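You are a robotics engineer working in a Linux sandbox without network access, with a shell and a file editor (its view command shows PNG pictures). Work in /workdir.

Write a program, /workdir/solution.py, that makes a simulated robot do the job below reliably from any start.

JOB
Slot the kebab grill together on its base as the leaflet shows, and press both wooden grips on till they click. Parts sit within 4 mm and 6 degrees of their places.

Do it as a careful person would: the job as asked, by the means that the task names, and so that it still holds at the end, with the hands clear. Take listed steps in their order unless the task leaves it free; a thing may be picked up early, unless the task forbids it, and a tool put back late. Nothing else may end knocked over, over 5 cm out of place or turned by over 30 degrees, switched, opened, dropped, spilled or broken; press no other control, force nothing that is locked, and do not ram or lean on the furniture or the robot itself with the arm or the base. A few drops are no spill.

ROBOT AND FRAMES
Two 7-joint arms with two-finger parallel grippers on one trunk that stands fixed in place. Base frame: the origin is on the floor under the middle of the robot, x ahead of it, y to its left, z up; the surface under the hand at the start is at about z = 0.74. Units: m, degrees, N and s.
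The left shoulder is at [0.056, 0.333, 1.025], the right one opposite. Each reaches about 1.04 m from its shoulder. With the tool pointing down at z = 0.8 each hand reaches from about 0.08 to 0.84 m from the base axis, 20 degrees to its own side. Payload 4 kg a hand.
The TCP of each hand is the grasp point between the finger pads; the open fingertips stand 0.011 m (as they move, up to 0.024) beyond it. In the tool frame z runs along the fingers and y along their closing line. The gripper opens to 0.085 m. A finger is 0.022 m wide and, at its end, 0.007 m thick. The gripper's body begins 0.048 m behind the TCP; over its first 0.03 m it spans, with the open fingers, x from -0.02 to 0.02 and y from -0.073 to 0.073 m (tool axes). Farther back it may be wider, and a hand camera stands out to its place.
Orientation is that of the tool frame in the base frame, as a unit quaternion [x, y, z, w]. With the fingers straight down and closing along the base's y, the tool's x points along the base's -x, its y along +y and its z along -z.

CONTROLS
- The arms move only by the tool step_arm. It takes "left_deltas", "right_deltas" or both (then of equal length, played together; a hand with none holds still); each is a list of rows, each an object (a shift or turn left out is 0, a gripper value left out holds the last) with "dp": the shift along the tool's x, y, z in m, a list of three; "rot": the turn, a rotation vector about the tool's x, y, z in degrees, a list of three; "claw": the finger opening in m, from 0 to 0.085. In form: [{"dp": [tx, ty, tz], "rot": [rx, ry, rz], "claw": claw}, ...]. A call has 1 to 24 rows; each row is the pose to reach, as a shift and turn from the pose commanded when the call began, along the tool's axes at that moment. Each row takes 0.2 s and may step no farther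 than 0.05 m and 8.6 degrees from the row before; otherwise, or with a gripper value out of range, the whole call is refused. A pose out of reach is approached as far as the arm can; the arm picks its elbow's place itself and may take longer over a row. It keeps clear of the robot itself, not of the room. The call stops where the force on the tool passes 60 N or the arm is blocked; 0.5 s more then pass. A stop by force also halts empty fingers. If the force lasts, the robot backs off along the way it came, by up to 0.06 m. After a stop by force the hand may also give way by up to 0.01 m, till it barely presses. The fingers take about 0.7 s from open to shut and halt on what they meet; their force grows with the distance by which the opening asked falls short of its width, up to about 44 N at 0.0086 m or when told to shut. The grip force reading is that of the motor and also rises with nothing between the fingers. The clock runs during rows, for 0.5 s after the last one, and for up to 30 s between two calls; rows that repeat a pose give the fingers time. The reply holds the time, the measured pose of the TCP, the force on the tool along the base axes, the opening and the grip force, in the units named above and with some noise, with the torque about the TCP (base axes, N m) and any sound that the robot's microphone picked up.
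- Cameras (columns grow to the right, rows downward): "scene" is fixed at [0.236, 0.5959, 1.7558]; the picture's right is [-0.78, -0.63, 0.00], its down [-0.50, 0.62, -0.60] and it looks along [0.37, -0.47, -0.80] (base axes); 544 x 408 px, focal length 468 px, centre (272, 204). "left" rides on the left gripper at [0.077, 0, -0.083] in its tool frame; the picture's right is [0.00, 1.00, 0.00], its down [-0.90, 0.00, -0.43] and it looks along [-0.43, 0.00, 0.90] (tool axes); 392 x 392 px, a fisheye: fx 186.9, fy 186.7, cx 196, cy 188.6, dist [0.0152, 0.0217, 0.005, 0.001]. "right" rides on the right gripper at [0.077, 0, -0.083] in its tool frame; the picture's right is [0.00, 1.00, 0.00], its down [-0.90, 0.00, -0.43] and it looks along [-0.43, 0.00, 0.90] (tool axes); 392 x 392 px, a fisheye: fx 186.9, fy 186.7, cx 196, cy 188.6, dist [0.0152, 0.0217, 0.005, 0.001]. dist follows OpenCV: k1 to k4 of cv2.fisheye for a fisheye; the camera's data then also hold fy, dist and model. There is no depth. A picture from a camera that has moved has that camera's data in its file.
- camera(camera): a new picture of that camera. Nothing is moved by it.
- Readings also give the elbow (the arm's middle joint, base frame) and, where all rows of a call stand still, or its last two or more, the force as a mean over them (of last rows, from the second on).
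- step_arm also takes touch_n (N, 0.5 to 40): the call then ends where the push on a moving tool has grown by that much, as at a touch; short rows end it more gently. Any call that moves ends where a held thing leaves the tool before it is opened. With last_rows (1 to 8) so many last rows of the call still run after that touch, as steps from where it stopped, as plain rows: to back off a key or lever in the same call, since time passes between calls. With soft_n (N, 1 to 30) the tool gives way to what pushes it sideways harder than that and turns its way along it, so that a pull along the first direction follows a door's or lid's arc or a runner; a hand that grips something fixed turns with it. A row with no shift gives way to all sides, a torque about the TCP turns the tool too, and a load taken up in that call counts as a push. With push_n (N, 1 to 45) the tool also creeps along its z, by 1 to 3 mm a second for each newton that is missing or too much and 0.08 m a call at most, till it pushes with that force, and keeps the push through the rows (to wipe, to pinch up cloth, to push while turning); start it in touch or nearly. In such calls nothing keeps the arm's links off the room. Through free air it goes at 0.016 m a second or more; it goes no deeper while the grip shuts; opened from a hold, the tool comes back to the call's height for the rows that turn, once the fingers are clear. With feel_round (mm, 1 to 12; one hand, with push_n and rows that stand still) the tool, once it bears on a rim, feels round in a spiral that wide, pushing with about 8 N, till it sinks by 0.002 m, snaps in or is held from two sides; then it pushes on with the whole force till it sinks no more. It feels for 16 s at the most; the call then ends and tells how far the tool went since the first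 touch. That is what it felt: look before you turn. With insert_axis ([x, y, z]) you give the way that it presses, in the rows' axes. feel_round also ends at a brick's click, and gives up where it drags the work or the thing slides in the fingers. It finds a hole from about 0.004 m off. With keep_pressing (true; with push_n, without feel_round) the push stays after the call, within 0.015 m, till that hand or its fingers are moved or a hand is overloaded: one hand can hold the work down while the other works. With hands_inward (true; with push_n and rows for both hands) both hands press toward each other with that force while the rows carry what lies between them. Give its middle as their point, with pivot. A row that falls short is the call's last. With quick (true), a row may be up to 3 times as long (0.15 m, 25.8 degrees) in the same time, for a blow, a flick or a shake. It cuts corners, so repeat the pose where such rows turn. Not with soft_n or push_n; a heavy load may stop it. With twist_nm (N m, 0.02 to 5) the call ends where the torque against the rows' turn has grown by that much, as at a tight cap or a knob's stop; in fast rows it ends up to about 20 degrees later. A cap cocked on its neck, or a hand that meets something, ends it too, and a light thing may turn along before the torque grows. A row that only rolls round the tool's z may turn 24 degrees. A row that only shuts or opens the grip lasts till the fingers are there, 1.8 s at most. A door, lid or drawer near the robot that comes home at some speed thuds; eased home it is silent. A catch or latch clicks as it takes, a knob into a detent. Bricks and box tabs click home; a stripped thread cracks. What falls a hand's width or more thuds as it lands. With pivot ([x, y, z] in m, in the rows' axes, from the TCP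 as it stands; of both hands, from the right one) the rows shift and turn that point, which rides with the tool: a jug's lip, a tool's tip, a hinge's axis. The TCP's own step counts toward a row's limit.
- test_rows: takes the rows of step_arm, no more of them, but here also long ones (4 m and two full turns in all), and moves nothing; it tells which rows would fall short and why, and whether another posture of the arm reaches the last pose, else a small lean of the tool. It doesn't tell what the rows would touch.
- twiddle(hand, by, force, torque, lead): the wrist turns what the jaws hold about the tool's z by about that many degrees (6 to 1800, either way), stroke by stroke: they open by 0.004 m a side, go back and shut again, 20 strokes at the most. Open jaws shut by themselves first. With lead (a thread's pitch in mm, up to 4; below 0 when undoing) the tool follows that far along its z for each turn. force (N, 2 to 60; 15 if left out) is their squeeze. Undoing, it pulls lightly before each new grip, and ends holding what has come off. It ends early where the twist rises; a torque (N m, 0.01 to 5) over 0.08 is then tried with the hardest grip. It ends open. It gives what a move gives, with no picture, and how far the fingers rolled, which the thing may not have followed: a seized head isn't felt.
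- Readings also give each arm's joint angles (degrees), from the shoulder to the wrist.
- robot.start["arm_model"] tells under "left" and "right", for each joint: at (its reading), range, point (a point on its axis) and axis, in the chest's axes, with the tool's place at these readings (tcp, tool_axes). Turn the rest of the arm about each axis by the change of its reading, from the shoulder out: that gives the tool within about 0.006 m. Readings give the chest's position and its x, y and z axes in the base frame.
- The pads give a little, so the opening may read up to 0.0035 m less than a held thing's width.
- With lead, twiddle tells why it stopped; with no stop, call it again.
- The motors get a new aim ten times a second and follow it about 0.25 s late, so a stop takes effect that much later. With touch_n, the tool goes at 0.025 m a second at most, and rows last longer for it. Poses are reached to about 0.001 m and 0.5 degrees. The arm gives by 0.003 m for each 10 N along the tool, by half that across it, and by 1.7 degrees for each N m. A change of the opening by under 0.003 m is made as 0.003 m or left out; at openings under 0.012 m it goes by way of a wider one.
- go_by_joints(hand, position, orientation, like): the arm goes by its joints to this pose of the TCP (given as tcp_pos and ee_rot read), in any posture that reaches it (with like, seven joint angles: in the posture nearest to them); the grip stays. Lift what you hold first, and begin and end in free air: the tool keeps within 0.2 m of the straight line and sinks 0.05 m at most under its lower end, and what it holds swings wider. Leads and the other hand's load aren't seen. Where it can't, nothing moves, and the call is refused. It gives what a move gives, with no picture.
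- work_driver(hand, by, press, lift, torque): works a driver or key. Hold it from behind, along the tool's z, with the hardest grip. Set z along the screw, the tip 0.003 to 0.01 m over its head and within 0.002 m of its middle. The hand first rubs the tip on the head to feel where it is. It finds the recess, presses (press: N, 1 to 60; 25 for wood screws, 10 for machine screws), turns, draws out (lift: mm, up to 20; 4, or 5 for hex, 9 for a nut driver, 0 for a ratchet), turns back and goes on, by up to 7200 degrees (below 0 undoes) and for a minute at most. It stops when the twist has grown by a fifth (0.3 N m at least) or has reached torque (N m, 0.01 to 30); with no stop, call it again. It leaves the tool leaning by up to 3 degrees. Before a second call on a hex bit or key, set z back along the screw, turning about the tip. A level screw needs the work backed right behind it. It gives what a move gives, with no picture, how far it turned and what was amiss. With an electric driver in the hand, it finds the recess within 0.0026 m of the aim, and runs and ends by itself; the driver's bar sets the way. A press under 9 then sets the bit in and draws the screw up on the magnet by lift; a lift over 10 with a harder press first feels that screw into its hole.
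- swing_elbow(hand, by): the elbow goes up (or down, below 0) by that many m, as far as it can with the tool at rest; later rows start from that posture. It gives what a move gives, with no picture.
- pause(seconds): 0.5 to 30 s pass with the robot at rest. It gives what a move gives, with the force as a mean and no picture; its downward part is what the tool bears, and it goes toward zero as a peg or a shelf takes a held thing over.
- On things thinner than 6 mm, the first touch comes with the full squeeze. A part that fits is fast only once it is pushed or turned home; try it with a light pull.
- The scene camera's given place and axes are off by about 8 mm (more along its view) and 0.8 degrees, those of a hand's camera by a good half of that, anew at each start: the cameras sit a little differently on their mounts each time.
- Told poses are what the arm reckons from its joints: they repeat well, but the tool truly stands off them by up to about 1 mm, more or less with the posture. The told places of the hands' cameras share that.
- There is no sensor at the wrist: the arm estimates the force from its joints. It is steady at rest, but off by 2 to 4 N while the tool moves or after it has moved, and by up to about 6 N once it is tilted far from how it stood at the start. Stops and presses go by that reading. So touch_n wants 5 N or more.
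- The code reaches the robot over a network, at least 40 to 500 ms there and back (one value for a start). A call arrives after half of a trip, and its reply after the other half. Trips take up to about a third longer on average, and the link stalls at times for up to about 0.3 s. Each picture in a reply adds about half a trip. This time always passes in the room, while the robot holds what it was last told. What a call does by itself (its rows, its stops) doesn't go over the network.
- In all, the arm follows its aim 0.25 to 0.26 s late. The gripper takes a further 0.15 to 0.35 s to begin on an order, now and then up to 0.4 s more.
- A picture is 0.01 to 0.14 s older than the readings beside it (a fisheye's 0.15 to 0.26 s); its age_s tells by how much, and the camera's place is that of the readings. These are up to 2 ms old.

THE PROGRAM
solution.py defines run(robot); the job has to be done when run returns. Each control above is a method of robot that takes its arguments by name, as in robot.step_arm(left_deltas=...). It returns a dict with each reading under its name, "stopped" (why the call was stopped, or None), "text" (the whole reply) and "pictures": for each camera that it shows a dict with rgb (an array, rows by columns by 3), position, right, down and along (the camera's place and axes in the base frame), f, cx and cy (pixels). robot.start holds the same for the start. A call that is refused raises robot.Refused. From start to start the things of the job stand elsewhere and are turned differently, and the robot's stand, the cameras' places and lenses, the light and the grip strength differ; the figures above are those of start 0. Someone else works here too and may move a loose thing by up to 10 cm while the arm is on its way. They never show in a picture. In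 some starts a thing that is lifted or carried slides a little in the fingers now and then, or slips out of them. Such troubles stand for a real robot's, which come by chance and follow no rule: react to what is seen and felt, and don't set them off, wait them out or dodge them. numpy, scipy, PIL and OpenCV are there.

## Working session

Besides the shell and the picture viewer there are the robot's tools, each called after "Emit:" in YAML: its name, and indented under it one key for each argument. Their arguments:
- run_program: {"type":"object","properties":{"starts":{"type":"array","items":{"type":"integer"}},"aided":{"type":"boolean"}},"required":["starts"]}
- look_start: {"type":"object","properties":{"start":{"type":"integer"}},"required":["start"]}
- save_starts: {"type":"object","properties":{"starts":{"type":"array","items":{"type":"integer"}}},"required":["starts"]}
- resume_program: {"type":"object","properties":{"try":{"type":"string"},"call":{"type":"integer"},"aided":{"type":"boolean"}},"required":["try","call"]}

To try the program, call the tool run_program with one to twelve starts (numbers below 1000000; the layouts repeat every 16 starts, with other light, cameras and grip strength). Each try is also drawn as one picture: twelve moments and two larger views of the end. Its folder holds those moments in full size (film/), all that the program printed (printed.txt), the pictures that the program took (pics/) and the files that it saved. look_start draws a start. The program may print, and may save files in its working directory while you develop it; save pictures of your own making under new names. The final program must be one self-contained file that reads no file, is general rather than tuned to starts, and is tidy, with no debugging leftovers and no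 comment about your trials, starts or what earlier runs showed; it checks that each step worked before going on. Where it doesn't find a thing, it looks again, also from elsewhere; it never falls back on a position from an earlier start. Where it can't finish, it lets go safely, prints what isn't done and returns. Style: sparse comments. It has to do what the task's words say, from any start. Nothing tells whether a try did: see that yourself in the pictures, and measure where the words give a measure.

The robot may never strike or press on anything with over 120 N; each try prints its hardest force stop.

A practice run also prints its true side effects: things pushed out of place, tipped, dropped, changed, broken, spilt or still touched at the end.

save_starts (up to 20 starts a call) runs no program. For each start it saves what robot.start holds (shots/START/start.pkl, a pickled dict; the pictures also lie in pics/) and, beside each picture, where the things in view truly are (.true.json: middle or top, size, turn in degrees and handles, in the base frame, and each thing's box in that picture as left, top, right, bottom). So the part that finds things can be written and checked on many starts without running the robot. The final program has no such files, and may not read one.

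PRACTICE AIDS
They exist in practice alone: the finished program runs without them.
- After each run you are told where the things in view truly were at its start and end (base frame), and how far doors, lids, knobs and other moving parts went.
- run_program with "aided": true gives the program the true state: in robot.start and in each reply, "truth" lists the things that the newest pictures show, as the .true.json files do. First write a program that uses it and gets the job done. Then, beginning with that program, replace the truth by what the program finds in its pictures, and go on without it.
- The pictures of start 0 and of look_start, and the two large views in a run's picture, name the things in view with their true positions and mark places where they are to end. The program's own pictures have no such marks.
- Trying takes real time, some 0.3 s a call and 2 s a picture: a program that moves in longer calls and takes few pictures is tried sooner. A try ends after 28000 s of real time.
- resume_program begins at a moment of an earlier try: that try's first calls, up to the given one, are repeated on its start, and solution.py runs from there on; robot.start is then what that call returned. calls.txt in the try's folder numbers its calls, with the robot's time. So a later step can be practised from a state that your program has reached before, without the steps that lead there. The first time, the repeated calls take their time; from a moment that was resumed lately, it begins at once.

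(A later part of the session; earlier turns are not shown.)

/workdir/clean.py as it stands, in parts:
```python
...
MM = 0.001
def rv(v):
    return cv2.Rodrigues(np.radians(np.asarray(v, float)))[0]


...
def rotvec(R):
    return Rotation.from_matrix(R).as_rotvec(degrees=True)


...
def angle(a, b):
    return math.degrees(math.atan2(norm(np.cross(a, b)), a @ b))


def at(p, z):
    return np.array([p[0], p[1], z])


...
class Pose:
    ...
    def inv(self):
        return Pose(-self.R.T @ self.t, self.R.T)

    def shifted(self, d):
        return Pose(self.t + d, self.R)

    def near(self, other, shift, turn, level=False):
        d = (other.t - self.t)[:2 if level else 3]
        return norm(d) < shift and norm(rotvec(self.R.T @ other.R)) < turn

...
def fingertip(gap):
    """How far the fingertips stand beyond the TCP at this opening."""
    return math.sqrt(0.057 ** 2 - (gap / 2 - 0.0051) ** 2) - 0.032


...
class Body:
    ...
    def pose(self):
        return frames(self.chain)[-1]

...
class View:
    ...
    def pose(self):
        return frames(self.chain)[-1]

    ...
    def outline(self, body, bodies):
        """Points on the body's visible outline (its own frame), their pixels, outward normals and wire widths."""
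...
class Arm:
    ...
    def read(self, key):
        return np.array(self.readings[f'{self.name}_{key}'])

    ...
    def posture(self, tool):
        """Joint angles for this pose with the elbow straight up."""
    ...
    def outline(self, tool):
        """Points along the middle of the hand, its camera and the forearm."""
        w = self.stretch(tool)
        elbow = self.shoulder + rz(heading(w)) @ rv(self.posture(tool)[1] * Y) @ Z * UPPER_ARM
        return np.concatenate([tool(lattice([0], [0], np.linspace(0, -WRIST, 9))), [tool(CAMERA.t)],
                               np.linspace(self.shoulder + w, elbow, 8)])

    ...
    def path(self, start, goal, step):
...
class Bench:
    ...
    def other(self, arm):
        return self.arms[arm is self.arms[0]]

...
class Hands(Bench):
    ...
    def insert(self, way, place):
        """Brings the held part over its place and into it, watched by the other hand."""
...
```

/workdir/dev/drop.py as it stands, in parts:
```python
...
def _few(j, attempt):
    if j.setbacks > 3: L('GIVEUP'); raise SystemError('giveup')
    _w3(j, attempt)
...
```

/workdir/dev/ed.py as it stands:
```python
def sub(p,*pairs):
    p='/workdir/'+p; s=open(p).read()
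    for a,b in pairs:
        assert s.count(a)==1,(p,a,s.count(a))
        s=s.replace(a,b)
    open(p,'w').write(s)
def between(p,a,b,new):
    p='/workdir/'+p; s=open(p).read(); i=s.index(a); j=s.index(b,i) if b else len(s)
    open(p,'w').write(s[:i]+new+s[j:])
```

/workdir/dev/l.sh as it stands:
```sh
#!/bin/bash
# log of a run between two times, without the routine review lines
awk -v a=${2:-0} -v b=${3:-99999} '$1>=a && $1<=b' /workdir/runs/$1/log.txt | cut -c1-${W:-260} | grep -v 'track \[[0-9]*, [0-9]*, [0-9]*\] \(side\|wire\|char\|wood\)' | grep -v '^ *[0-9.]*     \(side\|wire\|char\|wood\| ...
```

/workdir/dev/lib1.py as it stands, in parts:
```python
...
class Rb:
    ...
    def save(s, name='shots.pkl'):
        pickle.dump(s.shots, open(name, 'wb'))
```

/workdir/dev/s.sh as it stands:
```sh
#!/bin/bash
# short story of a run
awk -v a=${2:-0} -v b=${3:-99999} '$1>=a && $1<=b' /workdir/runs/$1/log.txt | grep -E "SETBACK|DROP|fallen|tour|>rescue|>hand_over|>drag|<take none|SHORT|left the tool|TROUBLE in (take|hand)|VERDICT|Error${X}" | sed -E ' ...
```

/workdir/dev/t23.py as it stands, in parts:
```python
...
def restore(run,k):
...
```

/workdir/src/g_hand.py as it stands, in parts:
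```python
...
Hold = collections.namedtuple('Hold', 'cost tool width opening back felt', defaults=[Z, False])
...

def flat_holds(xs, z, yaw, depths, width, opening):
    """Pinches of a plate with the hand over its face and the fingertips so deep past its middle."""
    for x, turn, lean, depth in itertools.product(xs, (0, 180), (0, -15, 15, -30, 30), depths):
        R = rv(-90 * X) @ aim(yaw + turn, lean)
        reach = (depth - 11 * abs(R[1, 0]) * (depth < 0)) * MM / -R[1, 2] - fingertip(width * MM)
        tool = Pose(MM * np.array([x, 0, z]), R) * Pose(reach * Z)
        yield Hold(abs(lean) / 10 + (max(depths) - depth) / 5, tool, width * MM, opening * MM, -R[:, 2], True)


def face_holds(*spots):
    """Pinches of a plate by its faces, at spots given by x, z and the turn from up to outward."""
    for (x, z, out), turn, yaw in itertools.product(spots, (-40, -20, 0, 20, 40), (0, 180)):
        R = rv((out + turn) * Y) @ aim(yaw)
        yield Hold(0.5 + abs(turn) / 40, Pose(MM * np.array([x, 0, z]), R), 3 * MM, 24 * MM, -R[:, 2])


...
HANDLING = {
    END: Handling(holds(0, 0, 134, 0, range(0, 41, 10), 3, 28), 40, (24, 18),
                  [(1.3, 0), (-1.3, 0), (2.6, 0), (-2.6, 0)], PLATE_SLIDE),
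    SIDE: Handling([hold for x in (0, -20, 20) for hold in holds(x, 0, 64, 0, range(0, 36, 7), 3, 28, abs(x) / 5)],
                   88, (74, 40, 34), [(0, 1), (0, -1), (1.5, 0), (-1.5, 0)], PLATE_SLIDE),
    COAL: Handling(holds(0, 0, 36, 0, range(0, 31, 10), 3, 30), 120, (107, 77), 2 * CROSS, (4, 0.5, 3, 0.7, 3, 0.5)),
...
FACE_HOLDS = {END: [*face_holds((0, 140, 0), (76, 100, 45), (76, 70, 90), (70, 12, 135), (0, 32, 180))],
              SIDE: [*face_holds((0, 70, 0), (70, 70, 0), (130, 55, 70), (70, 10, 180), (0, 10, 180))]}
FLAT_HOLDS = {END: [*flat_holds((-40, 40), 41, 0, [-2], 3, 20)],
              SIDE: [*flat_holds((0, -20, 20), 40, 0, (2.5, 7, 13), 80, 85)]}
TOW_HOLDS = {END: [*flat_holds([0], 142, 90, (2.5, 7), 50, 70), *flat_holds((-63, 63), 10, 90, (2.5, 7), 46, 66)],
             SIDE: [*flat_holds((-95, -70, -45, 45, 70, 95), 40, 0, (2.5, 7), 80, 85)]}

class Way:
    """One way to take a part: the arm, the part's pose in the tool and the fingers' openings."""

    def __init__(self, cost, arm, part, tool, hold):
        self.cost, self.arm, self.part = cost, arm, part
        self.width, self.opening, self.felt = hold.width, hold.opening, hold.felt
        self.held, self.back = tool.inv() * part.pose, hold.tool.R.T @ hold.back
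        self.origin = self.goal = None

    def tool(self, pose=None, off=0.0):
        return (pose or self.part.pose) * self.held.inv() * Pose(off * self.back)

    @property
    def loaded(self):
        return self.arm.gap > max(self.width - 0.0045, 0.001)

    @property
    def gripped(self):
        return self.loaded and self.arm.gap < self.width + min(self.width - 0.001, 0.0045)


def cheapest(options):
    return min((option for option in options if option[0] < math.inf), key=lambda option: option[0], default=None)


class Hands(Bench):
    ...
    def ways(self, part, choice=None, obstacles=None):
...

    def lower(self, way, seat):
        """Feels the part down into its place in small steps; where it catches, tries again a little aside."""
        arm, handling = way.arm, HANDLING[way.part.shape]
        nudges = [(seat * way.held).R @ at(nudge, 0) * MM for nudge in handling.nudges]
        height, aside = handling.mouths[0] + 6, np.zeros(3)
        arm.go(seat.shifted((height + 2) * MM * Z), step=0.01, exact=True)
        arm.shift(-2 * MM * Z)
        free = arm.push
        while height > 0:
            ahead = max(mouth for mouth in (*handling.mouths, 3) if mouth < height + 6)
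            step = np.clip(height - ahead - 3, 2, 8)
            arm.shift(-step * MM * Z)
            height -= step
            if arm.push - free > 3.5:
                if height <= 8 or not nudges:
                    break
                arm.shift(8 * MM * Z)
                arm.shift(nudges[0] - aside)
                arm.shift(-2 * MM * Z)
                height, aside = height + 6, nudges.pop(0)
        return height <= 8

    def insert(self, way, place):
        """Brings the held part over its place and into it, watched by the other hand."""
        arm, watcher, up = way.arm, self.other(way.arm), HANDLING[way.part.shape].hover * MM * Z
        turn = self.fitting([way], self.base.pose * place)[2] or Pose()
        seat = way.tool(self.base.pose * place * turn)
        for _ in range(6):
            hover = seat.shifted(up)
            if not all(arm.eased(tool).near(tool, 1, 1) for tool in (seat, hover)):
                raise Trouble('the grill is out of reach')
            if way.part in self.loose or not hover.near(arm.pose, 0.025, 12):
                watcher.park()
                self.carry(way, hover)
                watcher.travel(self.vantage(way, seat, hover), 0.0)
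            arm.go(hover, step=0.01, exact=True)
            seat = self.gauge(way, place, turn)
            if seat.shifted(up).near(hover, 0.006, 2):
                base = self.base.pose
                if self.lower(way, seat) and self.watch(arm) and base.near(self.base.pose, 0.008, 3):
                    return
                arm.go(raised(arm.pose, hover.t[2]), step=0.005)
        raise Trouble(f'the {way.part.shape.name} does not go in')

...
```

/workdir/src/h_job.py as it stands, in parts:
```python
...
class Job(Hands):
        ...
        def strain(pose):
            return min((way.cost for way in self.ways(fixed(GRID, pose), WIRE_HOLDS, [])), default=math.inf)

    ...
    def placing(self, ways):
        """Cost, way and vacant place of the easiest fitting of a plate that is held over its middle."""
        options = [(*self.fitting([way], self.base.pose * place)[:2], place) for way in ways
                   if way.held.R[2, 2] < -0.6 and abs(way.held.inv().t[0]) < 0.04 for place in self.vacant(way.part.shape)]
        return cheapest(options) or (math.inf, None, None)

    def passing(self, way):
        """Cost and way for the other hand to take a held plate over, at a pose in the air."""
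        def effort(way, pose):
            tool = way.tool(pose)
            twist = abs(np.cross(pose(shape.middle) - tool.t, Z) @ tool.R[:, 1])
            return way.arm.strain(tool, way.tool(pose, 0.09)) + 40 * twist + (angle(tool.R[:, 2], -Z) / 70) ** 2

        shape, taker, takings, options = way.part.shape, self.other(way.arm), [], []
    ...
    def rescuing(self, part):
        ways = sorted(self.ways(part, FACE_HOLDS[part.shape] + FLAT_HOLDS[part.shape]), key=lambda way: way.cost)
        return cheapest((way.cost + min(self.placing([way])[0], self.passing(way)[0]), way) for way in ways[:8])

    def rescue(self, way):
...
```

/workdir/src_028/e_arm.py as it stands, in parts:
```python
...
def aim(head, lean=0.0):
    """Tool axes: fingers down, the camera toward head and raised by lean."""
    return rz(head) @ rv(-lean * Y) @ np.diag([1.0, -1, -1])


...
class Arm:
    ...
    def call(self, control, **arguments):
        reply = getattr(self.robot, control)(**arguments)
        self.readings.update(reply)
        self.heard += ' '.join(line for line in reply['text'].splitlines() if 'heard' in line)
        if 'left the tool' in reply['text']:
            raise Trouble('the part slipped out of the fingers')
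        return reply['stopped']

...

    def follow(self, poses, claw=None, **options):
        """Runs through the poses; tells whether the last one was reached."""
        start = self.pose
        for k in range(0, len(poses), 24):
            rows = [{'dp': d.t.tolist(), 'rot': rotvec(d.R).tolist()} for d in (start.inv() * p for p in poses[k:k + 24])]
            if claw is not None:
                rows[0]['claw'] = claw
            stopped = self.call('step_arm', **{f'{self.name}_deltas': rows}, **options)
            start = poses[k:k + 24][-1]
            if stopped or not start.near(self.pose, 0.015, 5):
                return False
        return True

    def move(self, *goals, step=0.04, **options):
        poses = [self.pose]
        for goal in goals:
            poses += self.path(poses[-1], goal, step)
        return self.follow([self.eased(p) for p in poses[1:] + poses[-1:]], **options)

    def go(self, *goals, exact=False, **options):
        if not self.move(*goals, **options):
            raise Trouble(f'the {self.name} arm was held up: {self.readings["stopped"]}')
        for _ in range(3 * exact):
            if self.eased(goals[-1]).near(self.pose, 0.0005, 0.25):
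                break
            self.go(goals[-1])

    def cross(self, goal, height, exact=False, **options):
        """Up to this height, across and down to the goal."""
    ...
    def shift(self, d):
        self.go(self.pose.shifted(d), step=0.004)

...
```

```bash
cd /workdir && for s in 3 7 8 12; do echo == $s; dev/s.sh 029_start$s | grep -v "take none 0\|VERDICT\|GIVEUP"; done; W=330 dev/l.sh 029_start0 1040 1080
```

```text
== 3
 120.9 tour 0
 200.1 >drag right base[ 0.72 -0.021 0.758] y90 w3 P[ 0.65 -0.021 0.74 ] y90 lean0 c0.0
 565.8 DROP side plate [0.5687 0.1574 0.9954]
 565.8 SETBACK Trouble('dropped on purpose')
 697.9 tour 41
 697.9 fallen side plate ('side[0.57 0.152 0.759] y-168', '0.97', True, 'err [-0.1 0.2 0.1] t63/62')
 697.9 >rescue left side[0.57 0.152 0.759] y-168 w3 lean64 c1.0
 757.5 >hand_over left side[0.569 0.154 0.758] y-168 w3 lean64 c1.0 right side[ 0.58 -0.1 0.967] y90 w3 lean32 c1.0
 800.3 TROUBLE in hand_over the side plate could not be handed over
 800.3 SETBACK Trouble('the side plate could not be handed over')
 838.2 * left [0.5093 0.1216 0.9113] F [ 3.2 -1.4 1.3] gap 0.0234 ['stopped in row 4 (left hand): the held thing left the tool; the commanded pose is now the measured one'] [ 56. 59. 12. 66.
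 939.8 tour 53
 939.8 fallen side plate ('side[0.536 0.214 0.776] y47', '0.98', True, 'err [-1.5 1.1 0.2] t87/86')
 939.8 >rescue left side[0.536 0.214 0.776] y47 w80 lean14 c0.4
 997.8 >hand_over left side[0.536 0.213 0.776] y47 w80 lean14 c0.4 right side[ 0.48 -0.1 1.042] y-7 w3 lean34 c5.0
1160.8 DROP charcoal plate [ 0.6608 -0.0795 0.9713]
1160.8 SETBACK Trouble('dropped on purpose')
1291.2 tour 73
1291.2 fallen charcoal plate ('char[ 0.501 -0.092 0.761] y87', '0.92', False, 'err [0.3 0.1 0.2] t0/0')
1469.3 DROP wire grid [ 0.671 -0.1822 0.9703]
1469.3 SETBACK Trouble('dropped on purpose')
1602.7 tour 91
1602.7 fallen wire grid None
1602.7 fallen wooden grip ('wood[ 0.634 -0.216 0.751] y0', '0.87', False, 'err [ 0.9 -0.1 0. ] t90/90')
1602.7 SETBACK Trouble('the wire grid is not to be seen')
1730.0 tour 99
1730.0 fallen wire grid ('wire[ 0.706 -0.214 0.838] y13', '0.72', True, 'err [ 0.5 -0.7 -1.1] t52/53')
1730.0 fallen wooden grip ('wood[ 0.634 -0.216 0.751] y-0', '0.80', False, 'err [ 0.7 -0.2 0.1] t90/90')
1880.4 * right [ 0.628 -0.3045 0.8047] F [-2. 1.1 -0.4] gap 0.0675 ['stopped in row 11 (right hand): the held thing left the tool; the commanded pose is now the measured one'] [ -7. 57. -11.
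1880.4 SETBACK Trouble('the part slipped out of the fingers')
1989.8 tour 117
1989.8 fallen wooden grip ('wood[ 0.639 -0.311 0.751] y50', '0.97', False, 'err [ 0.8 -0.5 0.2] t90/90')
== 7
 108.2 tour 0
 437.2 DROP side plate [ 0.5268 -0.0662 0.9957]
 437.2 SETBACK Trouble('dropped on purpose')
 563.6 tour 34
 563.6 fallen side plate None
 563.6 SETBACK Trouble('the side plate is not to be seen')
 677.6 tour 42
 677.6 fallen side plate None
 677.6 SETBACK Trouble('the side plate is not to be seen')
 791.9 tour 50
 791.9 fallen side plate ('side[ 0.544 -0.049 0.771] y-45', '0.94', True, 'err [-0.2 0.8 1.6] t93/93')
 791.9 >rescue right side[ 0.544 -0.049 0.771] y-45 w80 lean21 c6.3
 840.3 >hand_over right side[ 0.544 -0.049 0.77 ] y-45 w80 lean20 c6.3 left side[ 0.48 -0.1 1.01] y-53 w3 lean71 c4.7
 857.6 >hand_over right side[ 0.544 -0.049 0.77 ] y-45 w80 lean6 c6.3 left side[0.58 0.05 0.967] y-30 w3 lean32 c5.0
 999.0 DROP charcoal plate [ 0.5661 -0.1622 0.9687]
 999.0 SETBACK Trouble('dropped on purpose')
1123.0 tour 72
1123.0 fallen charcoal plate ('char[ 0.56 -0.452 0.785] y-87', '0.72', True, 'err [ 191.4 -258.9 2.2] t0/142')
1123.0 fallen wooden grip None
1123.0 SETBACK Trouble('the charcoal plate is out of reach')
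1249.5 tour 80
1249.5 fallen charcoal plate ('char[ 0.603 -0.476 0.757] y15', '0.78', True, 'err [ 234.2 -283.2 -25.9] t0/1')
1249.5 fallen wooden grip ('wood[ 0.504 -0.189 0.831] y-98', '0.62', True, 'err [109.5 28.7 79.7] t90/110')
1249.5 fallen wooden grip None
1249.5 SETBACK Trouble('the charcoal plate is out of reach')
1369.0 tour 88
1369.0 fallen charcoal plate ('char[ 0.589 -0.451 0.824] y109', '0.66', True, 'err [ 220.2 -257.9 40.7] t0/35')
1369.0 fallen wooden grip ('wood[ 0.444 -0.094 0.751] y136', '0.57', False, 'err [44.5 6.2 0.1] t90/90')
1369.0 fallen wooden grip None
1405.8 TROUBLE in take the charcoal plate is not where it was
1405.8 SETBACK Trouble('the charcoal plate is not where it was')
== 8
 108.9 tour 0
 436.9 DROP side plate [0.5539 0.096 0.9947]
 436.9 SETBACK Trouble('dropped on purpose')
 552.9 tour 34
 552.9 fallen side plate None
 552.9 fallen wooden grip ('wood[ 0.453 -0.106 0.751] y-0', '0.94', False, 'err [ 1. -1. 0.2] t90/90')
 552.9 SETBACK Trouble('the side plate is not to be seen')
 667.6 tour 42
 667.6 fallen side plate None
 667.6 fallen wooden grip ('wood[ 0.453 -0.104 0.751] y179', '0.97', False, 'err [1.3 0.5 0.3] t90/90')
 667.6 SETBACK Trouble('the side plate is not to be seen')
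 786.8 tour 50
 786.8 fallen side plate ('side[0.616 0.109 0.763] y-136', '0.69', True, 'err [61. 57.1 -6.1] t86/86')
 786.8 fallen wooden grip ('wood[ 0.453 -0.106 0.751] y-0', '0.92', False, 'err [ 1.1 -1.1 0.2] t90/90')
 786.8 >rescue left side[0.616 0.109 0.763] y-136 w80 lean7 c3.4
 839.0 >hand_over left side[0.614 0.107 0.762] y-136 w80 lean7 c3.4 right side[ 0.48 -0.1 1.042] y127 w3 lean34 c5.0
 863.2 TROUBLE in hand_over the side plate hangs askew in the fingers
 863.2 SETBACK Trouble('the side plate hangs askew in the fingers')
== 12
 115.2 tour 0
 115.2 >drag right base[ 0.597 -0.007 0.758] y17 w3 P[ 0.568 -0.027 0.74 ] y17 lean0 c0.0
 486.0 DROP side plate [0.5396 0.1235 0.9953]
 486.0 SETBACK Trouble('dropped on purpose')
 621.2 tour 37
 621.2 fallen side plate ('side[0.537 0.122 0.753] y-155', '0.98', True, 'err [-0.2 0.8 -0.3] t92/92')
 621.2 >rescue left side[0.537 0.122 0.753] y-155 w80 lean4 c2.3
 675.0 >hand_over left side[0.537 0.122 0.753] y-155 w80 lean5 c2.3 right side[ 0.48 -0.1 1.042] y173 w3 lean34 c5.0
 689.9 >hand_over left side[0.537 0.122 0.753] y-155 w80 lean18 c2.3 right side[0.48 0.05 1.01] y-143 w3 lean54 c5.0
 797.5 * SHORT right from [0.5327 0.0335 0.882 ] to [0.5327 0.0335 0.9439] [ 0.36 0.11 -0.93] at [0.5324 0.0341 0.9287] [ 0.35 0.1 -0.93] off 1.0 14 [ 54. 33. 18. 90. -2. 39. -22.] [ 43. 31.
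 797.5 SETBACK Trouble('the right arm was held up: None')
 933.1 tour 53
 933.1 fallen side plate ('side[0.545 0.147 0.761] y26', '0.97', True, 'err [ 0.3 1.1 -0.1] t90/91')
 933.1 >rescue left side[0.545 0.147 0.761] y26 w80 lean8 c0.0
 993.2 >hand_over left side[0.544 0.147 0.762] y27 w80 lean8 c0.0 right side[ 0.48 -0.1 1.042] y173 w3 lean34 c5.0
1191.8 DROP charcoal plate [ 0.5616 -0.0513 0.9697]
1191.8 SETBACK Trouble('dropped on purpose')
1323.2 tour 75
1323.2 fallen charcoal plate ('char[ 0.588 -0.174 0.779] y20', '0.85', True, 'err [ 2.1 -1. 2. ] t14/16')
1489.6 DROP wire grid [ 0.5991 -0.1232 0.9706]
1489.6 SETBACK Trouble('dropped on purpose')
1617.7 tour 96
1617.7 fallen wire grid None
1617.7 SETBACK Trouble('the wire grid is not to be seen')
1743.0 tour 104
1743.0 fallen wire grid ('wire[ 0.6 -0.196 0.773] y90', '0.76', True, 'err [ 0.7 -1. -2.3] t12/12')
2167.8 DROP wooden grip [ 0.5413 -0.2913 0.8577]
2167.8 SETBACK Trouble('dropped on purpose')
2297.3 tour 140
2297.3 fallen wooden grip ('wood[ 0.529 -0.277 0.751] y66', '0.95', False, 'err [ 2.5 -0.9 0.2] t90/90')
2413.9 <take none 1 gap 0.0464
2431.9 <take none 1 gap 0.0464
2452.3 <take none 2 gap 0.0852
2465.8 <take none 2 gap 0.0852
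1051.4   <vantage P[ 0.298 -0.006  0.97 ] y90 cpu 0
1066.2    track [53, 54] base[0.614 0.027 0.758] y177 base 0.98/220 err [-0.2 -0.  -0.4] t0/0 play
1066.2   gauge #53 off [23.7  1.8 -9.1] [ 0.25 -7.39  0.04] slid [-23.   -0.1 -29.8] [-0.   7.4 -0. ] end  0.71/72 base 0.98/252 err [-1.5 -0.9  1.1] t7/7
1078.9     * SHORT left from [0.4992 0.0329 0.9283] to [0.5001 0.0317 0.9579] [-0.   -0.13 -0.99] at [0.4985 0.0383 0.9407] [-0.02 -0.12 -0.99] off 1.4 3 [  7.  39. -41.  81.  21.  66.  45.] [30. 32.  0. 81. -7. 64. 66.]
1078.9   TROUBLE in install the left arm was held up: None
1078.9  SETBACK Trouble('the left arm was held up: None') [('grill base', [0.614, 0.027, 0.758], 177.0, 0), (' end plate', [0.499, 0.044, 0.849], 177.0, 2), (' end plate', [0.827, 0.381, 0.748], 178.0, 95), ('side plate', [0.554, 0.34, 0.792], -90.0, 0), ('side plate', [0.618, 0.34, 0.792], -90.0, 0), ('coal plate', [0.571, -0.3
1078.9  >let_go
```

```bash
cd /workdir && W=420 dev/l.sh 029_start12 700 800 | grep -v "track\|SETB"; W=300 dev/l.sh 029_start3 757 801 | grep -v SETB; cat > dev/t31.py <<'EOF'
import sys; sys.path.insert(0,'/workdir/dev')
from t23 import *
for run,t,name,goal in [('029_start0',1066,'left',[0.4985,0.0383,0.9407]),('029_start12',760,'right',[0.5324,0.0341,0.9287])]:
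    j,S,view=restore(run,8); k=max(i for i,d in enumerate(S) if int(d['tag'])<=t+1); d=S[k]; j.arms[0].readings.update(d['state'])
    a=j.arms[name=='right']; b=j.other(a); A=a.outline(Pose(goal,a.pose.R)); B=b.outline(b.pose); D=norm(A[:,None]-B,axis=2)
    print(run,k,a.pose.t,b.pose.t,'clear %.3f'%D.min(),np.unravel_index(D.argmin(),D.shape),a.read('joint angles'),b.read('joint angles'),b.posture(b.pose),a.read('elbow'),b.read('elbow'))
EOF
python3 dev/t31.py
```

```text
 720.5   <hand_over right side[0.482 0.049 1.01 ] y-142 w3  lean57 c5.0 cpu 1
 720.5   >install right side[0.482 0.049 1.01 ] y-142 w3  lean57 c5.0 P[0.    0.065 0.052] y0
 733.6    <vantage P[0.447 0.214 0.97 ] y20 cpu 0
 743.8    gauge #51 off [ -0.5  -0.3 -88. ] [-0.15  0.05 -0.26] slid [0. 0. 0.] [0. 0. 0.] side 0.98/244 base 0.96/102 end  0.52/38 end  0.79/101 side 0.75/113 err [0.4 0.  0.5] t1/0
 793.2    steps False 95.1:1.3 196.3:0.8 193.7:1.3 191.6:1.1 188.9:1.2 187.3:0.9 185.1:-0.5 183.1:0.9 175.0:-1.0 167.8:0.9 159.2:0.9 157.5:1.0 155.4:0.2 153.5:2.0 151.0:1.5 149.5:-1.7 146.7:-0.1 145.4:0.2 144.3:1.2 143.7:10.3 144.1:1.9 144.1:1.7~ 144.0:3.7 143.3:16.2 143.6:4.7 143.6:4.8~ 143.5:7.7 143.0:17.5 143.2:6.2 143.3:4.9~ 143.2:7.4 142.8:19.3 143.0:8.1 142.9:9.0~ 142.8:12.0 142.0:22.0 seat 116.1 F [-3.8 -7.2 2
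 797.5      * SHORT right from [0.5327 0.0335 0.882 ] to [0.5327 0.0335 0.9439] [ 0.36  0.11 -0.93] at [0.5324 0.0341 0.9287] [ 0.35  0.1  -0.93] off 1.0 14 [ 54.  33.  18.  90.  -2.  39. -22.] [ 43.  31.   0.  89.  15.  41. -35.]
 797.5    TROUBLE in install the right arm was held up: None
 797.5   TROUBLE in rescue the right arm was held up: None
 797.5  >let_go
 757.5   <take left side[0.569 0.154 0.758] y-168 w3  lean64 c1.0 gap 0.0028 force 19.4 span 0.642 [ 56.  76.  12.  60.  34.  92. 118.]
 757.5   >hand_over left side[0.569 0.154 0.758] y-168 w3  lean64 c1.0 right side[ 0.58  -0.1    0.967] y90 w3  lean32 c1.0
 800.3    TROUBLE in hand_over the side plate could not be handed over
 800.3   TROUBLE in rescue the side plate could not be handed over
 800.3  >let_go
029_start0 54 [0.499 0.033 0.928] [ 0.298 -0.006  0.971] clear 0.206 (np.int64(1), np.int64(0)) [ 13.5  40.9 -37.5  78.   25.   69.4  40.3] [ 67.9  12.2   0.3 111.5  24.   50.9   8. ] [ 67.888  12.193   0.    111.582  24.106  51.003   7.577] [0.327 0.273 1.345] [ 0.099 -0.25   1.436]
029_start12 52 [0.529 0.032 0.944] [0.447 0.214 0.97 ] clear 0.197 (np.int64(1), np.int64(0)) [ 54.3  31.3  18.8  89.   -2.3  41.4 -21.1] [  2.   12.1  -0.8 111.8 -23.7  50.2  -8.7] [  2.911  12.159   0.    111.787 -23.915  50.206  -8.633] [ 0.193 -0.155  1.383] [0.148 0.332 1.436]
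```

```bash
cd /workdir && grep -E " (797\.[0-9]|793\.[0-9]) s" runs/029_start12/calls.txt; grep -E " (1078\.[0-9]|107[0-7]\.[0-9]|106[6-9]\.[0-9]) s" runs/029_start0/calls.txt;  grep -E " (79[0-9]\.[0-9]|80[0-1]\.[0-9]|78[0-9]\.[0-9]) s" runs/029_start3/calls.txt; cat > solution.py <<'EOF'
def run(robot):
    print(robot.start['text'][:1500])
    for c in ('left','right','scene'):
        r=robot.camera(camera=c)
    print([(t['name'],t['centre'],t['yaw'],t['tilt']) for t in r.get('truth') or [] if 'grill' in t['name']])
    print(robot.pause(seconds=3)['text'][:900])
EOF
```

```text
471 793.2 s step_arm
472 797.5 s step_arm
473 797.7 s camera
476 1066.2 s step_arm
477 1066.9 s camera
478 1067.6 s camera
479 1069.7 s step_arm
480 1075.8 s go_by_joints
481 1077.2 s step_arm
482 1078.9 s step_arm
449 784.4 s go_by_joints
450 786.0 s step_arm
451 787.1 s step_arm
452 788.2 s step_arm
453 789.3 s step_arm
454 789.5 s camera
455 789.9 s camera
456 793.8 s step_arm
457 795.3 s step_arm
458 796.8 s step_arm
459 800.3 s step_arm
460 800.5 s camera
461 801.8 s step_arm
```

Emit:
resume_program:
  try: "029_start12"
  call: 472
  aided: true

```text
start 12: the program ran to its end; ended at 802 s after 4 calls; force stops 0; side effects: mangal side1 is still touched; picture: runs/030_start12/film.png
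truly, at the start (base frame, m): grill base middle [0.597, -0.008, 0.758], turned -163.0 degrees; grill end plate middle [0.582, 0.29, 0.827], turned 0.0 degrees; grill end plate middle [0.646, 0.29, 0.827], turned 0.0 degrees; grill side plate middle [0.454, 0.29, 0.792], turned -90.0 degrees; grill side plate middle [0.518, 0.29, 0.792], turned -90.0 degrees; charcoal plate middle [0.442, -0.353, 0.761], turned 86.0 degrees; wire grid middle [0.641, -0.297, 0.759], turned -78.0 degrees; wooden grip middle [0.39, 0.128, 0.751], turned 177.0 degrees; wooden grip middle [0.373, -0.128, 0.751], turned -142.0 degrees; leaflet middle [0.903, -0.289, 0.873], turned -91.0 degrees
truly, at the end (base frame, m): grill base middle [0.571, -0.023, 0.758], turned -163.0 degrees; grill end plate middle [0.681, 0.011, 0.827], turned 17.0 degrees; grill end plate middle [0.461, -0.057, 0.827], turned -163.0 degrees; grill side plate middle [0.589, -0.085, 0.832], turned -163.0 degrees; grill side plate middle [0.555, 0.041, 0.904], turned -163.0 degrees; charcoal plate middle [0.442, -0.353, 0.761], turned 86.0 degrees; wire grid middle [0.641, -0.297, 0.759], turned -78.0 degrees; wooden grip middle [0.391, 0.128, 0.751], turned 177.0 degrees; wooden grip middle [0.373, -0.128, 0.751], turned -142.0 degrees
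time: 797.5
left_tcp_pos: [0.4469, 0.2137, 0.97]
left_ee_rot: [0.97, 0.173, 0.033, 0.17]
left_ft_force: [-0.1, -0.9, -0.3]
left_ft_torque: [0.05, 0.02, -0.04]
left_finger_gap: 0.0
left_grip_force: 21.2
left_joint angles: [2.0, 12.1, -0.8, 111.8, -23.7, 50.2, -8.7]
left_elbow: [0.148, 0.332, 1.4359]
right_tcp_pos: [0.5324, 0.034, 0.9287]
right_ee_rot: [0.972, 0.146, 0.183, -0.024]
right_ft_force: [-0.3, -0.2, -0.4]
right_ft_torque: [0.19, 0.03, -0.03]
right_finger_gap: 0.0028
right_grip_force: 22.1
right_joint angles: [53.7, 32.8, 18.0, 89.5, -1.8, 39.4, -21.9]
right_elbow: [0.1999, -0.1479, 1.3779]
right joints allow a turn about the tool's z of: [200.0, -240.0]
chest position: [0.0002, -0.0, 1.0249]
chest axes: [[1.0, 0.0, -0.0001], [0.0, 1.0, 0.0], [0.0001, 0.0, 1.0]]
[('grill base', [0.571, -0.023, 0.758], -163.0, 0), ('grill end plate', [0.681, 0.011, 0.827], 17.0, 0), ('grill end plate', [0.461, -0.057, 0.827], -163.0, 0), ('grill side plate', [0.589, -0.085, 0.832], -163.0, 0), ('grill side plate', [0.555, 0.041, 0.904], -163.0, 2)]
time: 802.1
left_tcp_pos: [0.4469, 0.2137, 0.9699]
left_ee_rot: [0.97, 0.173, 0.033, 0.17]
left_ft_force: [-0.1, -1.0, -0.3]
left_mean force: [-0.03, -0.99, -0.39]
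left_ft_torque: [0.07, 0.0, -0.03]
left_finger_gap: 0.0
left_grip_force: 21.1
left_joint angles: [2.0, 12.1, -0.8, 111.8, -23.7, 50.2, -8.7]
left_elbow: [0.148, 0.332, 1.4359]
right_tcp_pos: [0.5324, 0.034, 0.9287]
right_ee_rot: [0.972, 0.145, 0.183, -0.024]
right_ft_force: [-0.2, -0.2, -0.4]
right_mean force: [-0.2, -0.21, -0.38]
right_ft_torque: [0.18, 0.04, -0.03]
right_finger_gap: 0.0028
right_grip_force: 21.8
right_joint angles: [53.7, 32.8, 18.1, 89.5, -1.8, 39.4, -21.9]
right_elbow: [0.1999, -0.1479, 1.3779]
chest position: [0.0002, -0.0, 1.0249]
chest axes: [[1.0, 0.0, -0.0001], [0.0, 1.0, 0.0], [0.0001, 0.0, 1.0]]
```

Emit:
resume_program:
  try: "029_start0"
  call: 482
  aided: true

```text
start 0: the program ran to its end; ended at 1086 s after 4 calls; force stops 0; side effects: mangal end0 is still touched; picture: runs/031_start0/film.png
truly, at the start (base frame, m): grill base middle [0.721, 0.007, 0.758], turned 177.0 degrees; grill end plate middle [0.682, 0.34, 0.827], turned 0.0 degrees; grill end plate middle [0.746, 0.34, 0.827], turned 0.0 degrees; grill side plate middle [0.554, 0.34, 0.792], turned -90.0 degrees; grill side plate middle [0.618, 0.34, 0.792], turned -90.0 degrees; charcoal plate middle [0.571, -0.324, 0.761], turned 73.0 degrees; wire grid middle [0.78, -0.256, 0.759], turned 90.0 degrees; wooden grip middle [0.494, 0.004, 0.751], turned 159.0 degrees; wooden grip middle [0.505, -0.113, 0.751], turned 96.0 degrees
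truly, at the end (base frame, m): grill base middle [0.614, 0.027, 0.758], turned 177.0 degrees; grill end plate middle [0.499, 0.044, 0.849], turned 177.0 degrees; grill end plate middle [0.827, 0.381, 0.748], turned 178.0 degrees; grill side plate middle [0.554, 0.34, 0.792], turned -90.0 degrees; grill side plate middle [0.618, 0.34, 0.792], turned -90.0 degrees; charcoal plate middle [0.571, -0.324, 0.761], turned 73.0 degrees; wire grid middle [0.78, -0.256, 0.759], turned 90.0 degrees; wooden grip middle [0.627, -0.15, 0.751], turned 90.0 degrees; wooden grip middle [0.526, -0.126, 0.751], turned 90.0 degrees
time: 1078.9
left_tcp_pos: [0.4986, 0.0381, 0.9406]
left_ee_rot: [-0.687, 0.724, -0.035, -0.047]
left_ft_force: [-1.1, 0.6, -7.7]
left_ft_torque: [-0.1, -0.36, -0.1]
left_finger_gap: 0.0032
left_grip_force: 39.3
left_joint angles: [6.8, 39.1, -41.1, 80.9, 20.6, 65.5, 44.6]
left_elbow: [0.321, 0.3059, 1.3542]
right_tcp_pos: [0.3012, -0.56, 1.08]
right_ee_rot: [0.965, -0.261, 0.0, 0.001]
right_ft_force: [1.7, 3.2, -1.0]
right_ft_torque: [-0.46, 0.16, -0.13]
right_finger_gap: 0.0
right_grip_force: 25.9
right_joint angles: [-40.4, 3.1, 3.6, 97.1, -0.1, 79.8, 13.8]
right_elbow: [0.0741, -0.3489, 1.445]
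left joints allow a turn about the tool's z of: [160.0, -280.0]
chest position: [0.0001, -0.0001, 1.0249]
chest axes: [[1.0, 0.0, -0.0001], [0.0, 1.0, 0.0], [0.0001, 0.0, 1.0]]
[('grill base', [0.614, 0.027, 0.758], 177.0, 0), ('grill end plate', [0.499, 0.044, 0.849], 177.0, 2), ('grill end plate', [0.827, 0.381, 0.748], 178.0, 95), ('grill side plate', [0.554, 0.34, 0.792], -90.0, 0), ('grill side plate', [0.618, 0.34, 0.792], -90.0, 0)]
time: 1085.2
left_tcp_pos: [0.4987, 0.0379, 0.9407]
left_ee_rot: [-0.687, 0.724, -0.035, -0.047]
left_ft_force: [-1.1, 0.7, -7.6]
left_mean force: [-1.18, 0.74, -7.64]
left_ft_torque: [-0.09, -0.36, -0.1]
left_finger_gap: 0.0032
left_grip_force: 39.5
left_joint angles: [6.8, 39.1, -41.1, 80.8, 20.7, 65.5, 44.6]
left_elbow: [0.321, 0.3059, 1.3542]
right_tcp_pos: [0.3011, -0.56, 1.08]
right_ee_rot: [0.965, -0.261, 0.0, 0.001]
right_ft_force: [1.2, 3.4, -1.1]
right_mean force: [1.54, 3.2, -1.04]
right_ft_torque: [-0.46, 0.1, -0.11]
right_finger_gap: 0.0
right_grip_force: 26.4
right_joint angles: [-40.4, 3.1, 3.6, 97.1, -0.1, 79.8, 13.8]
right_elbow: [0.0741, -0.3489, 1.445]
chest position: [0.0001, -0.0001, 1.0249]
chest axes: [[1.0, 0.0, -0.0001], [0.0, 1.0, 0.0], [0.0001, 0.0, 1.0]]
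```

Emit:
resume_program:
  try: "029_start3"
  call: 457
  aided: true

```text
start 3: the program ran to its end; ended at 800 s after 4 calls; force stops 0; side effects: mangal side0 is still touched; picture: runs/032_start3/film.png
truly, at the start (base frame, m): grill base middle [0.719, -0.021, 0.758], turned -90.0 degrees; grill end plate middle [0.682, 0.29, 0.827], turned 0.0 degrees; grill end plate middle [0.746, 0.29, 0.827], turned 0.0 degrees; grill side plate middle [0.554, 0.29, 0.792], turned -90.0 degrees; grill side plate middle [0.618, 0.29, 0.792], turned -90.0 degrees; charcoal plate middle [0.53, -0.312, 0.761], turned -83.0 degrees; wire grid middle [0.747, -0.417, 0.759], turned 116.0 degrees; wooden grip middle [0.484, 0.25, 0.751], turned -13.0 degrees; wooden grip middle [0.563, -0.066, 0.751], turned 47.0 degrees
truly, at the end (base frame, m): grill base middle [0.681, -0.036, 0.758], turned -79.0 degrees; grill end plate middle [0.661, 0.076, 0.827], turned -80.0 degrees; grill end plate middle [0.705, -0.15, 0.829], turned 101.0 degrees; grill side plate middle [0.585, -0.081, 0.93], turned 101.0 degrees; grill side plate middle [0.746, -0.025, 0.832], turned -79.0 degrees; charcoal plate middle [0.53, -0.312, 0.761], turned -83.0 degrees; wire grid middle [0.747, -0.417, 0.759], turned 116.0 degrees; wooden grip middle [0.484, 0.25, 0.751], turned -13.0 degrees; wooden grip middle [0.67, -0.249, 0.751], turned -90.0 degrees
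time: 795.3
left_tcp_pos: [0.5642, -0.0286, 0.9932]
left_ee_rot: [0.713, 0.651, 0.023, 0.259]
left_ft_force: [-5.8, 0.7, -4.3]
left_mean force: [-5.81, 0.71, -4.31]
left_ft_torque: [1.06, 1.92, -0.67]
left_finger_gap: 0.0056
left_grip_force: 22.2
left_joint angles: [65.9, 32.5, 52.3, 92.2, -50.6, 45.7, -79.7]
left_elbow: [0.161, 0.123, 1.377]
right_tcp_pos: [0.5604, -0.1024, 0.9953]
right_ee_rot: [0.696, -0.674, 0.042, -0.243]
right_ft_force: [-0.7, 1.2, 0.5]
right_mean force: [-0.61, 1.06, 0.5]
right_ft_torque: [-0.1, 0.04, -0.13]
right_finger_gap: 0.0
right_grip_force: 19.5
right_joint angles: [20.0, 18.5, -0.2, 101.5, -13.8, 33.2, -98.4]
right_elbow: [0.187, -0.2901, 1.424]
right joints allow a turn about the tool's z of: [120.0, -340.0]
chest position: [-0.0001, 0.0001, 1.0249]
chest axes: [[1.0, 0.0, 0.0001], [0.0, 1.0, -0.0001], [-0.0001, 0.0001, 1.0]]
[('grill base', [0.681, -0.036, 0.758], -79.0, 0), ('grill end plate', [0.661, 0.076, 0.827], -80.0, 1), ('grill end plate', [0.705, -0.15, 0.829], 101.0, 2), ('grill side plate', [0.585, -0.081, 0.929], 101.0, 42), ('grill side plate', [0.746, -0.025, 0.832], -79.0, 1)]
time: 800.0
left_tcp_pos: [0.5643, -0.0287, 0.9933]
left_ee_rot: [0.713, 0.651, 0.023, 0.259]
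left_ft_force: [-5.9, 0.6, -4.2]
left_mean force: [-5.8, 0.63, -4.28]
left_ft_torque: [1.06, 1.91, -0.67]
left_finger_gap: 0.0056
left_grip_force: 21.7
left_joint angles: [65.9, 32.5, 52.3, 92.2, -50.6, 45.7, -79.7]
left_elbow: [0.161, 0.123, 1.377]
right_tcp_pos: [0.5604, -0.1024, 0.9953]
right_ee_rot: [0.696, -0.674, 0.042, -0.243]
right_ft_force: [-0.7, 0.9, 0.6]
right_mean force: [-0.57, 1.02, 0.55]
right_ft_torque: [-0.06, 0.05, -0.11]
right_finger_gap: 0.0
right_grip_force: 19.5
right_joint angles: [20.0, 18.5, -0.2, 101.5, -13.8, 33.2, -98.4]
right_elbow: [0.187, -0.2901, 1.424]
chest position: [-0.0001, 0.0001, 1.0249]
chest axes: [[1.0, 0.0, 0.0001], [0.0, 1.0, -0.0001], [-0.0001, 0.0001, 1.0]]
```

```bash
cd /workdir && ls runs/032_start3/pics runs/032_start3/film | head -20; python3 - <<'EOF'
import pickle,numpy as np,glob
from PIL import Image
S=pickle.load(open('/workdir/runs/029_start3/shots.pkl','rb'))
ks=[i for i,d in enumerate(S) if 785<int(d['tag'])<795]; print(ks)
for k in ks: print(S[k]['cam'],[(t['centre'],t['yaw'],t['tilt']) for t in S[k]['truth'] if 'side' in t['name']],np.round(S[k]['state']['left_tcp_pos'],3),S[k]['state']['left_finger_gap'],S[k]['state']['left_ft_force'],S[k]['state']['left_ft_torque'],np.round(S[k]['state']['right_tcp_pos'],3),S[k].get('fit') and S[k]['fit'][1][0][1])
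ims=[np.asarray(S[k]['rgb']).astype(np.uint8) for k in ks]+[np.asarray(Image.open(f).convert('RGB').resize((523,392))) for f in sorted(glob.glob('/workdir/runs/032_start3/pics/*scene.png'))[-1:]]
Image.fromarray(np.hstack(ims)).save('/workdir/v/m.png')
EOF
```

```text
runs/032_start3/film:
00_0s.png
01_32s.png
02_65s.png
03_108s.png
04_161s.png
05_200s.png
06_252s.png
07_318s.png
08_391s.png
09_535s.png
10_664s.png
11_800s.png

runs/032_start3/pics:
505_left.json
505_left.png
506_right.json
506_right.png
507_scene.json
[51, 52]
left [([0.585, -0.081, 0.929], 101.0, 42), ([0.746, -0.025, 0.832], -79.0, 1)] [ 0.564 -0.028  0.993] 0.0056 [-5.2, 0.8, -4.7] [1.09, 1.99, -0.74] [ 0.527 -0.134  1.08 ] [ 0.59337964 -0.09746229  0.91326355]
right [([0.585, -0.081, 0.929], 101.0, 42), ([0.746, -0.025, 0.832], -79.0, 1)] [ 0.564 -0.028  0.993] 0.0056 [-5.2, 0.8, -4.7] [1.09, 1.99, -0.74] [ 0.527 -0.134  1.08 ] [ 0.59337964 -0.09746229  0.91326355]
```

View /workdir/v/m.png

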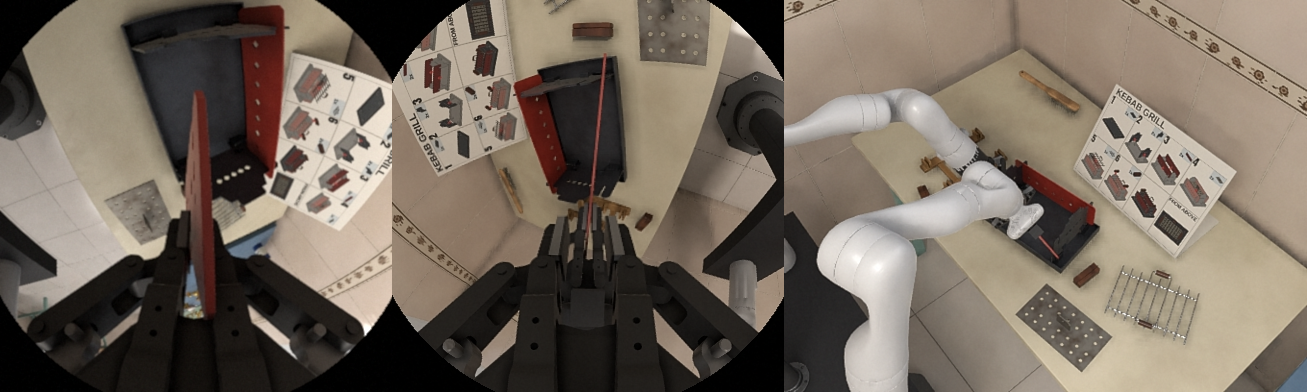

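```bash
cd /workdir && cat > /tmp/e.py <<'EOF'
import sys; sys.path.insert(0,'/workdir/dev')
from ed import *
between('src/e_arm.py',"    def follow(self","    def move(self",'''    def step(self, start, poses, claw=None, **options):
        rows = [{'dp': d.t.tolist(), 'rot': rotvec(d.R).tolist()} for d in (start.inv() * pose for pose in poses)]
        if claw is not None:
            rows[0]['claw'] = claw
        return self.call('step_arm', **{f'{self.name}_deltas': rows}, **options)

    def follow(self, poses, **options):
        """Runs through the poses; tells whether the last one was reached."""
        start = self.pose
        for k in range(0, len(poses), 24):
            stopped, start = self.step(start, poses[k:k + 24], **options), poses[k:k + 24][-1]
            if not stopped and not start.near(self.pose, 0.015, 5) and start.near(self.pose, 0.04, 8):
                stopped = self.step(self.pose, [start, start], **options)  # the arm had given way to a load
            if stopped or not start.near(self.pose, 0.015, 5):
                return False
        return True

''')
between('src/g_hand.py',"    def lower(self","    def insert(self",'''    def lower(self, way, seat):
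        """Feels the part down into its place in small steps; where it catches, tries again a little aside."""
        arm, handling = way.arm, HANDLING[way.part.shape]
        nudges = [(seat * way.held).R @ at(nudge, 0) * MM for nudge in handling.nudges]
        height, aside = handling.mouths[0] + 6, np.zeros(3)
        arm.go(seat.shifted((height + 2) * MM * Z), step=0.01, exact=True)
        arm.shift(-2 * MM * Z)
        free = arm.push
        while height > 0:
            ahead = max(mouth for mouth in (*handling.mouths, 3) if mouth < height + 9)
            step = np.clip(height - ahead - 3, 2, 8)
            arm.shift(-step * MM * Z)
            height -= step
            if arm.push - free > 3.5:
                stands = (arm.pose.t[2] - seat.t[2]) / MM
                if stands <= 9 or not nudges:
                    return stands <= 9
                rise = 7 + max(stands - height, 0)
                arm.shift(rise * MM * Z)
                arm.shift(nudges[0] - aside)
                arm.shift(-2 * MM * Z)
                height, aside = height + rise - 2, nudges.pop(0)
        return True

''')
between('src/g_hand.py',"def flat_holds(","def face_holds(",'''def flat_holds(xs, z, yaw, depths, width, opening, cants=(0,)):
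    """Pinches of a plate with the hand over its face and the fingertips so deep past its middle."""
    for x, turn, lean, cant, depth in itertools.product(xs, (0, 180), (0, -15, 15, -30, 30), cants, depths):
        R = rv(-90 * X) @ aim(yaw + turn, lean) @ rv(cant * X)
        deep = depth - 11 * abs(R[1, 0]) * (depth < 0) + width / 2 * abs(R[1, 1]) * math.cos(math.radians(cant))
        span = (width * math.cos(math.radians(cant)) + 3 * abs(R[1, 1])) * MM
        tool = Pose(MM * np.array([x, 0, z]), R) * Pose((deep * MM / -R[1, 2] - fingertip(span)) * Z)
        cost = (abs(lean) + abs(cant)) / 10 + (max(depths) - depth) / 5
        yield Hold(cost, tool, span, opening * MM, -R[:, 2], True)


''')
sub('src/g_hand.py',
("40, 0, (2.5, 7, 13), 80, 85)]}","40, 0, (2.5, 7, 13), 80, 85, (0, -10, 10, -20, 20))]}"),
("40, 0, (2.5, 7), 80, 85)]}","40, 0, (2.5, 7), 80, 85, (0, -15, 15))]}"),
("""    @property
    def loaded(self):""","""    def twist(self, pose):
        \"\"\"The lever with which the part's weight turns it between the pads.\"\"\"
        tool = self.tool(pose)
        return abs(np.cross(pose(self.part.shape.middle) - tool(0.012 * Z), Z) @ tool.R[:, 1])

    @property
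    def loaded(self):"""))
sub('src/h_job.py',
("""            tool = way.tool(pose)
            twist = abs(np.cross(pose(shape.middle) - tool.t, Z) @ tool.R[:, 1])
            return way.arm.strain(tool, way.tool(pose, 0.09)) + 40 * twist + (angle(tool.R[:, 2], -Z) / 70) ** 2
""","""            tool, twist = way.tool(pose), way.twist(pose)
            if twist > 0.03:
                return math.inf
            return way.arm.strain(tool, way.tool(pose, 0.09)) + 60 * twist + (angle(tool.R[:, 2], -Z) / 70) ** 2
"""),
("""        ways = sorted(self.ways(part, FACE_HOLDS[part.shape] + FLAT_HOLDS[part.shape]), key=lambda way: way.cost)
        return cheapest((way.cost + min(self.placing([way])[0], self.passing(way)[0]), way) for way in ways[:8])
""","""        ways = [way for way in self.ways(part, FACE_HOLDS[part.shape] + FLAT_HOLDS[part.shape])
                if way.twist(part.pose) < 0.048]
        ways.sort(key=lambda way: way.cost + 3 * (way.felt and abs(way.held.inv().t[0]) < 0.015))
        return cheapest((way.cost + 60 * way.twist(part.pose) + min(self.placing([way])[0], self.passing(way)[0]), way)
                        for way in ways[:8])
"""))
sub('dev/drop.py',("j.setbacks > 3","j.setbacks > 4"))
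EOF
python3 /tmp/e.py; ./mk.sh; export OMP_NUM_THREADS=1
(for c in "029_start1 26 SIDE" "029_start2 44 SIDE" "029_start7 34 SIDE"; do echo $c; python3 dev/t23.py $c; done > /tmp/o1 2>&1) & (for c in "029_start3 41 SIDE" "029_start8 34 SIDE" "029_start0 33 END"; do echo $c; python3 dev/t23.py $c; done > /tmp/o2 2>&1); wait; cat /tmp/o1 /tmp/o2 | sed 's/np.float64//g; s/array//g' | cut -c1-330;  python3 dev/mm.py "[('029_start7',[34,36,38,40]),('029_start8',[34,36,38,40])]" 4 1
```

```text
1730 clean.py
029_start1 26 SIDE
[([0.453, 0.214, 0.758], 65)]
(([0.454, 0.215, 0.758]), 64.00048634418343, (0.9607843137254902), (0.9607843137254902)) 17s
direct inf
tow None
2s
029_start2 44 SIDE
[([0.618, 0.136, 0.758], 65)]
(([0.619, 0.136, 0.758]), 64.30074451068288, (0.9745762711864406), (0.9745762711864406)) 17s
direct inf
tow None
2s
029_start7 34 SIDE
[([0.544, -0.05, 0.769], 93)]
(([ 0.544, -0.049,  0.77 ]), 92.78117467005451, (0.9864864864864865), (0.9864864864864865)) 19s
direct inf
right w80 c6.6 [-0.023  0.01   0.04 ] [ 0.3 -1.  -0. ] lean 21 pass 12.8 (([ 0.48, -0.1 ,  0.97]), 'tilt 0', 'leans 90 14', ([ 0.023, -0.   ,  0.064]), ([-0.24,  0.  , -0.97]), 'place 4.7')
14s
029_start3 41 SIDE
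[([0.57, 0.152, 0.759], 63)]
(([0.57 , 0.152, 0.759]), 62.3614855867398, (0.9739130434782609), (0.9739130434782609)) 18s
direct inf
left w3 c1.0 [-0.07  0.    0.07] [ 0.3 -0.  -0.9] lean 64 pass 9.4 (([ 0.48, -0.1 ,  1.01]), 'tilt 63', 'leans 54 74', ([-0.  ,  0.  ,  0.07]), ([-0.34,  0.  , -0.94]), 'place 1.0')
10s
029_start8 34 SIDE
[([0.555, 0.052, 0.769], 86)]
(([0.556, 0.051, 0.77 ]), 86.00023382115614, (0.9811912225705329), (0.9811912225705329)) 18s
direct inf
left w80 c1.8 [ 0.02  -0.006  0.04 ] [ 0.  1. -0.] lean 7 pass 13.3 (([ 0.48 , -0.1  ,  1.042]), 'tilt 50', 'leans 65 34', ([-0.024,  0.   ,  0.064]), ([ 0.36,  0.  , -0.93]), 'place 5.0')
17s
029_start0 33 END
[([0.827, 0.381, 0.748], 95)]
(([0.829, 0.384, 0.746]), 94.52367202203949, (0.8617021276595744), (0.8617021276595744)) 21s
direct inf
tow None
0s
```

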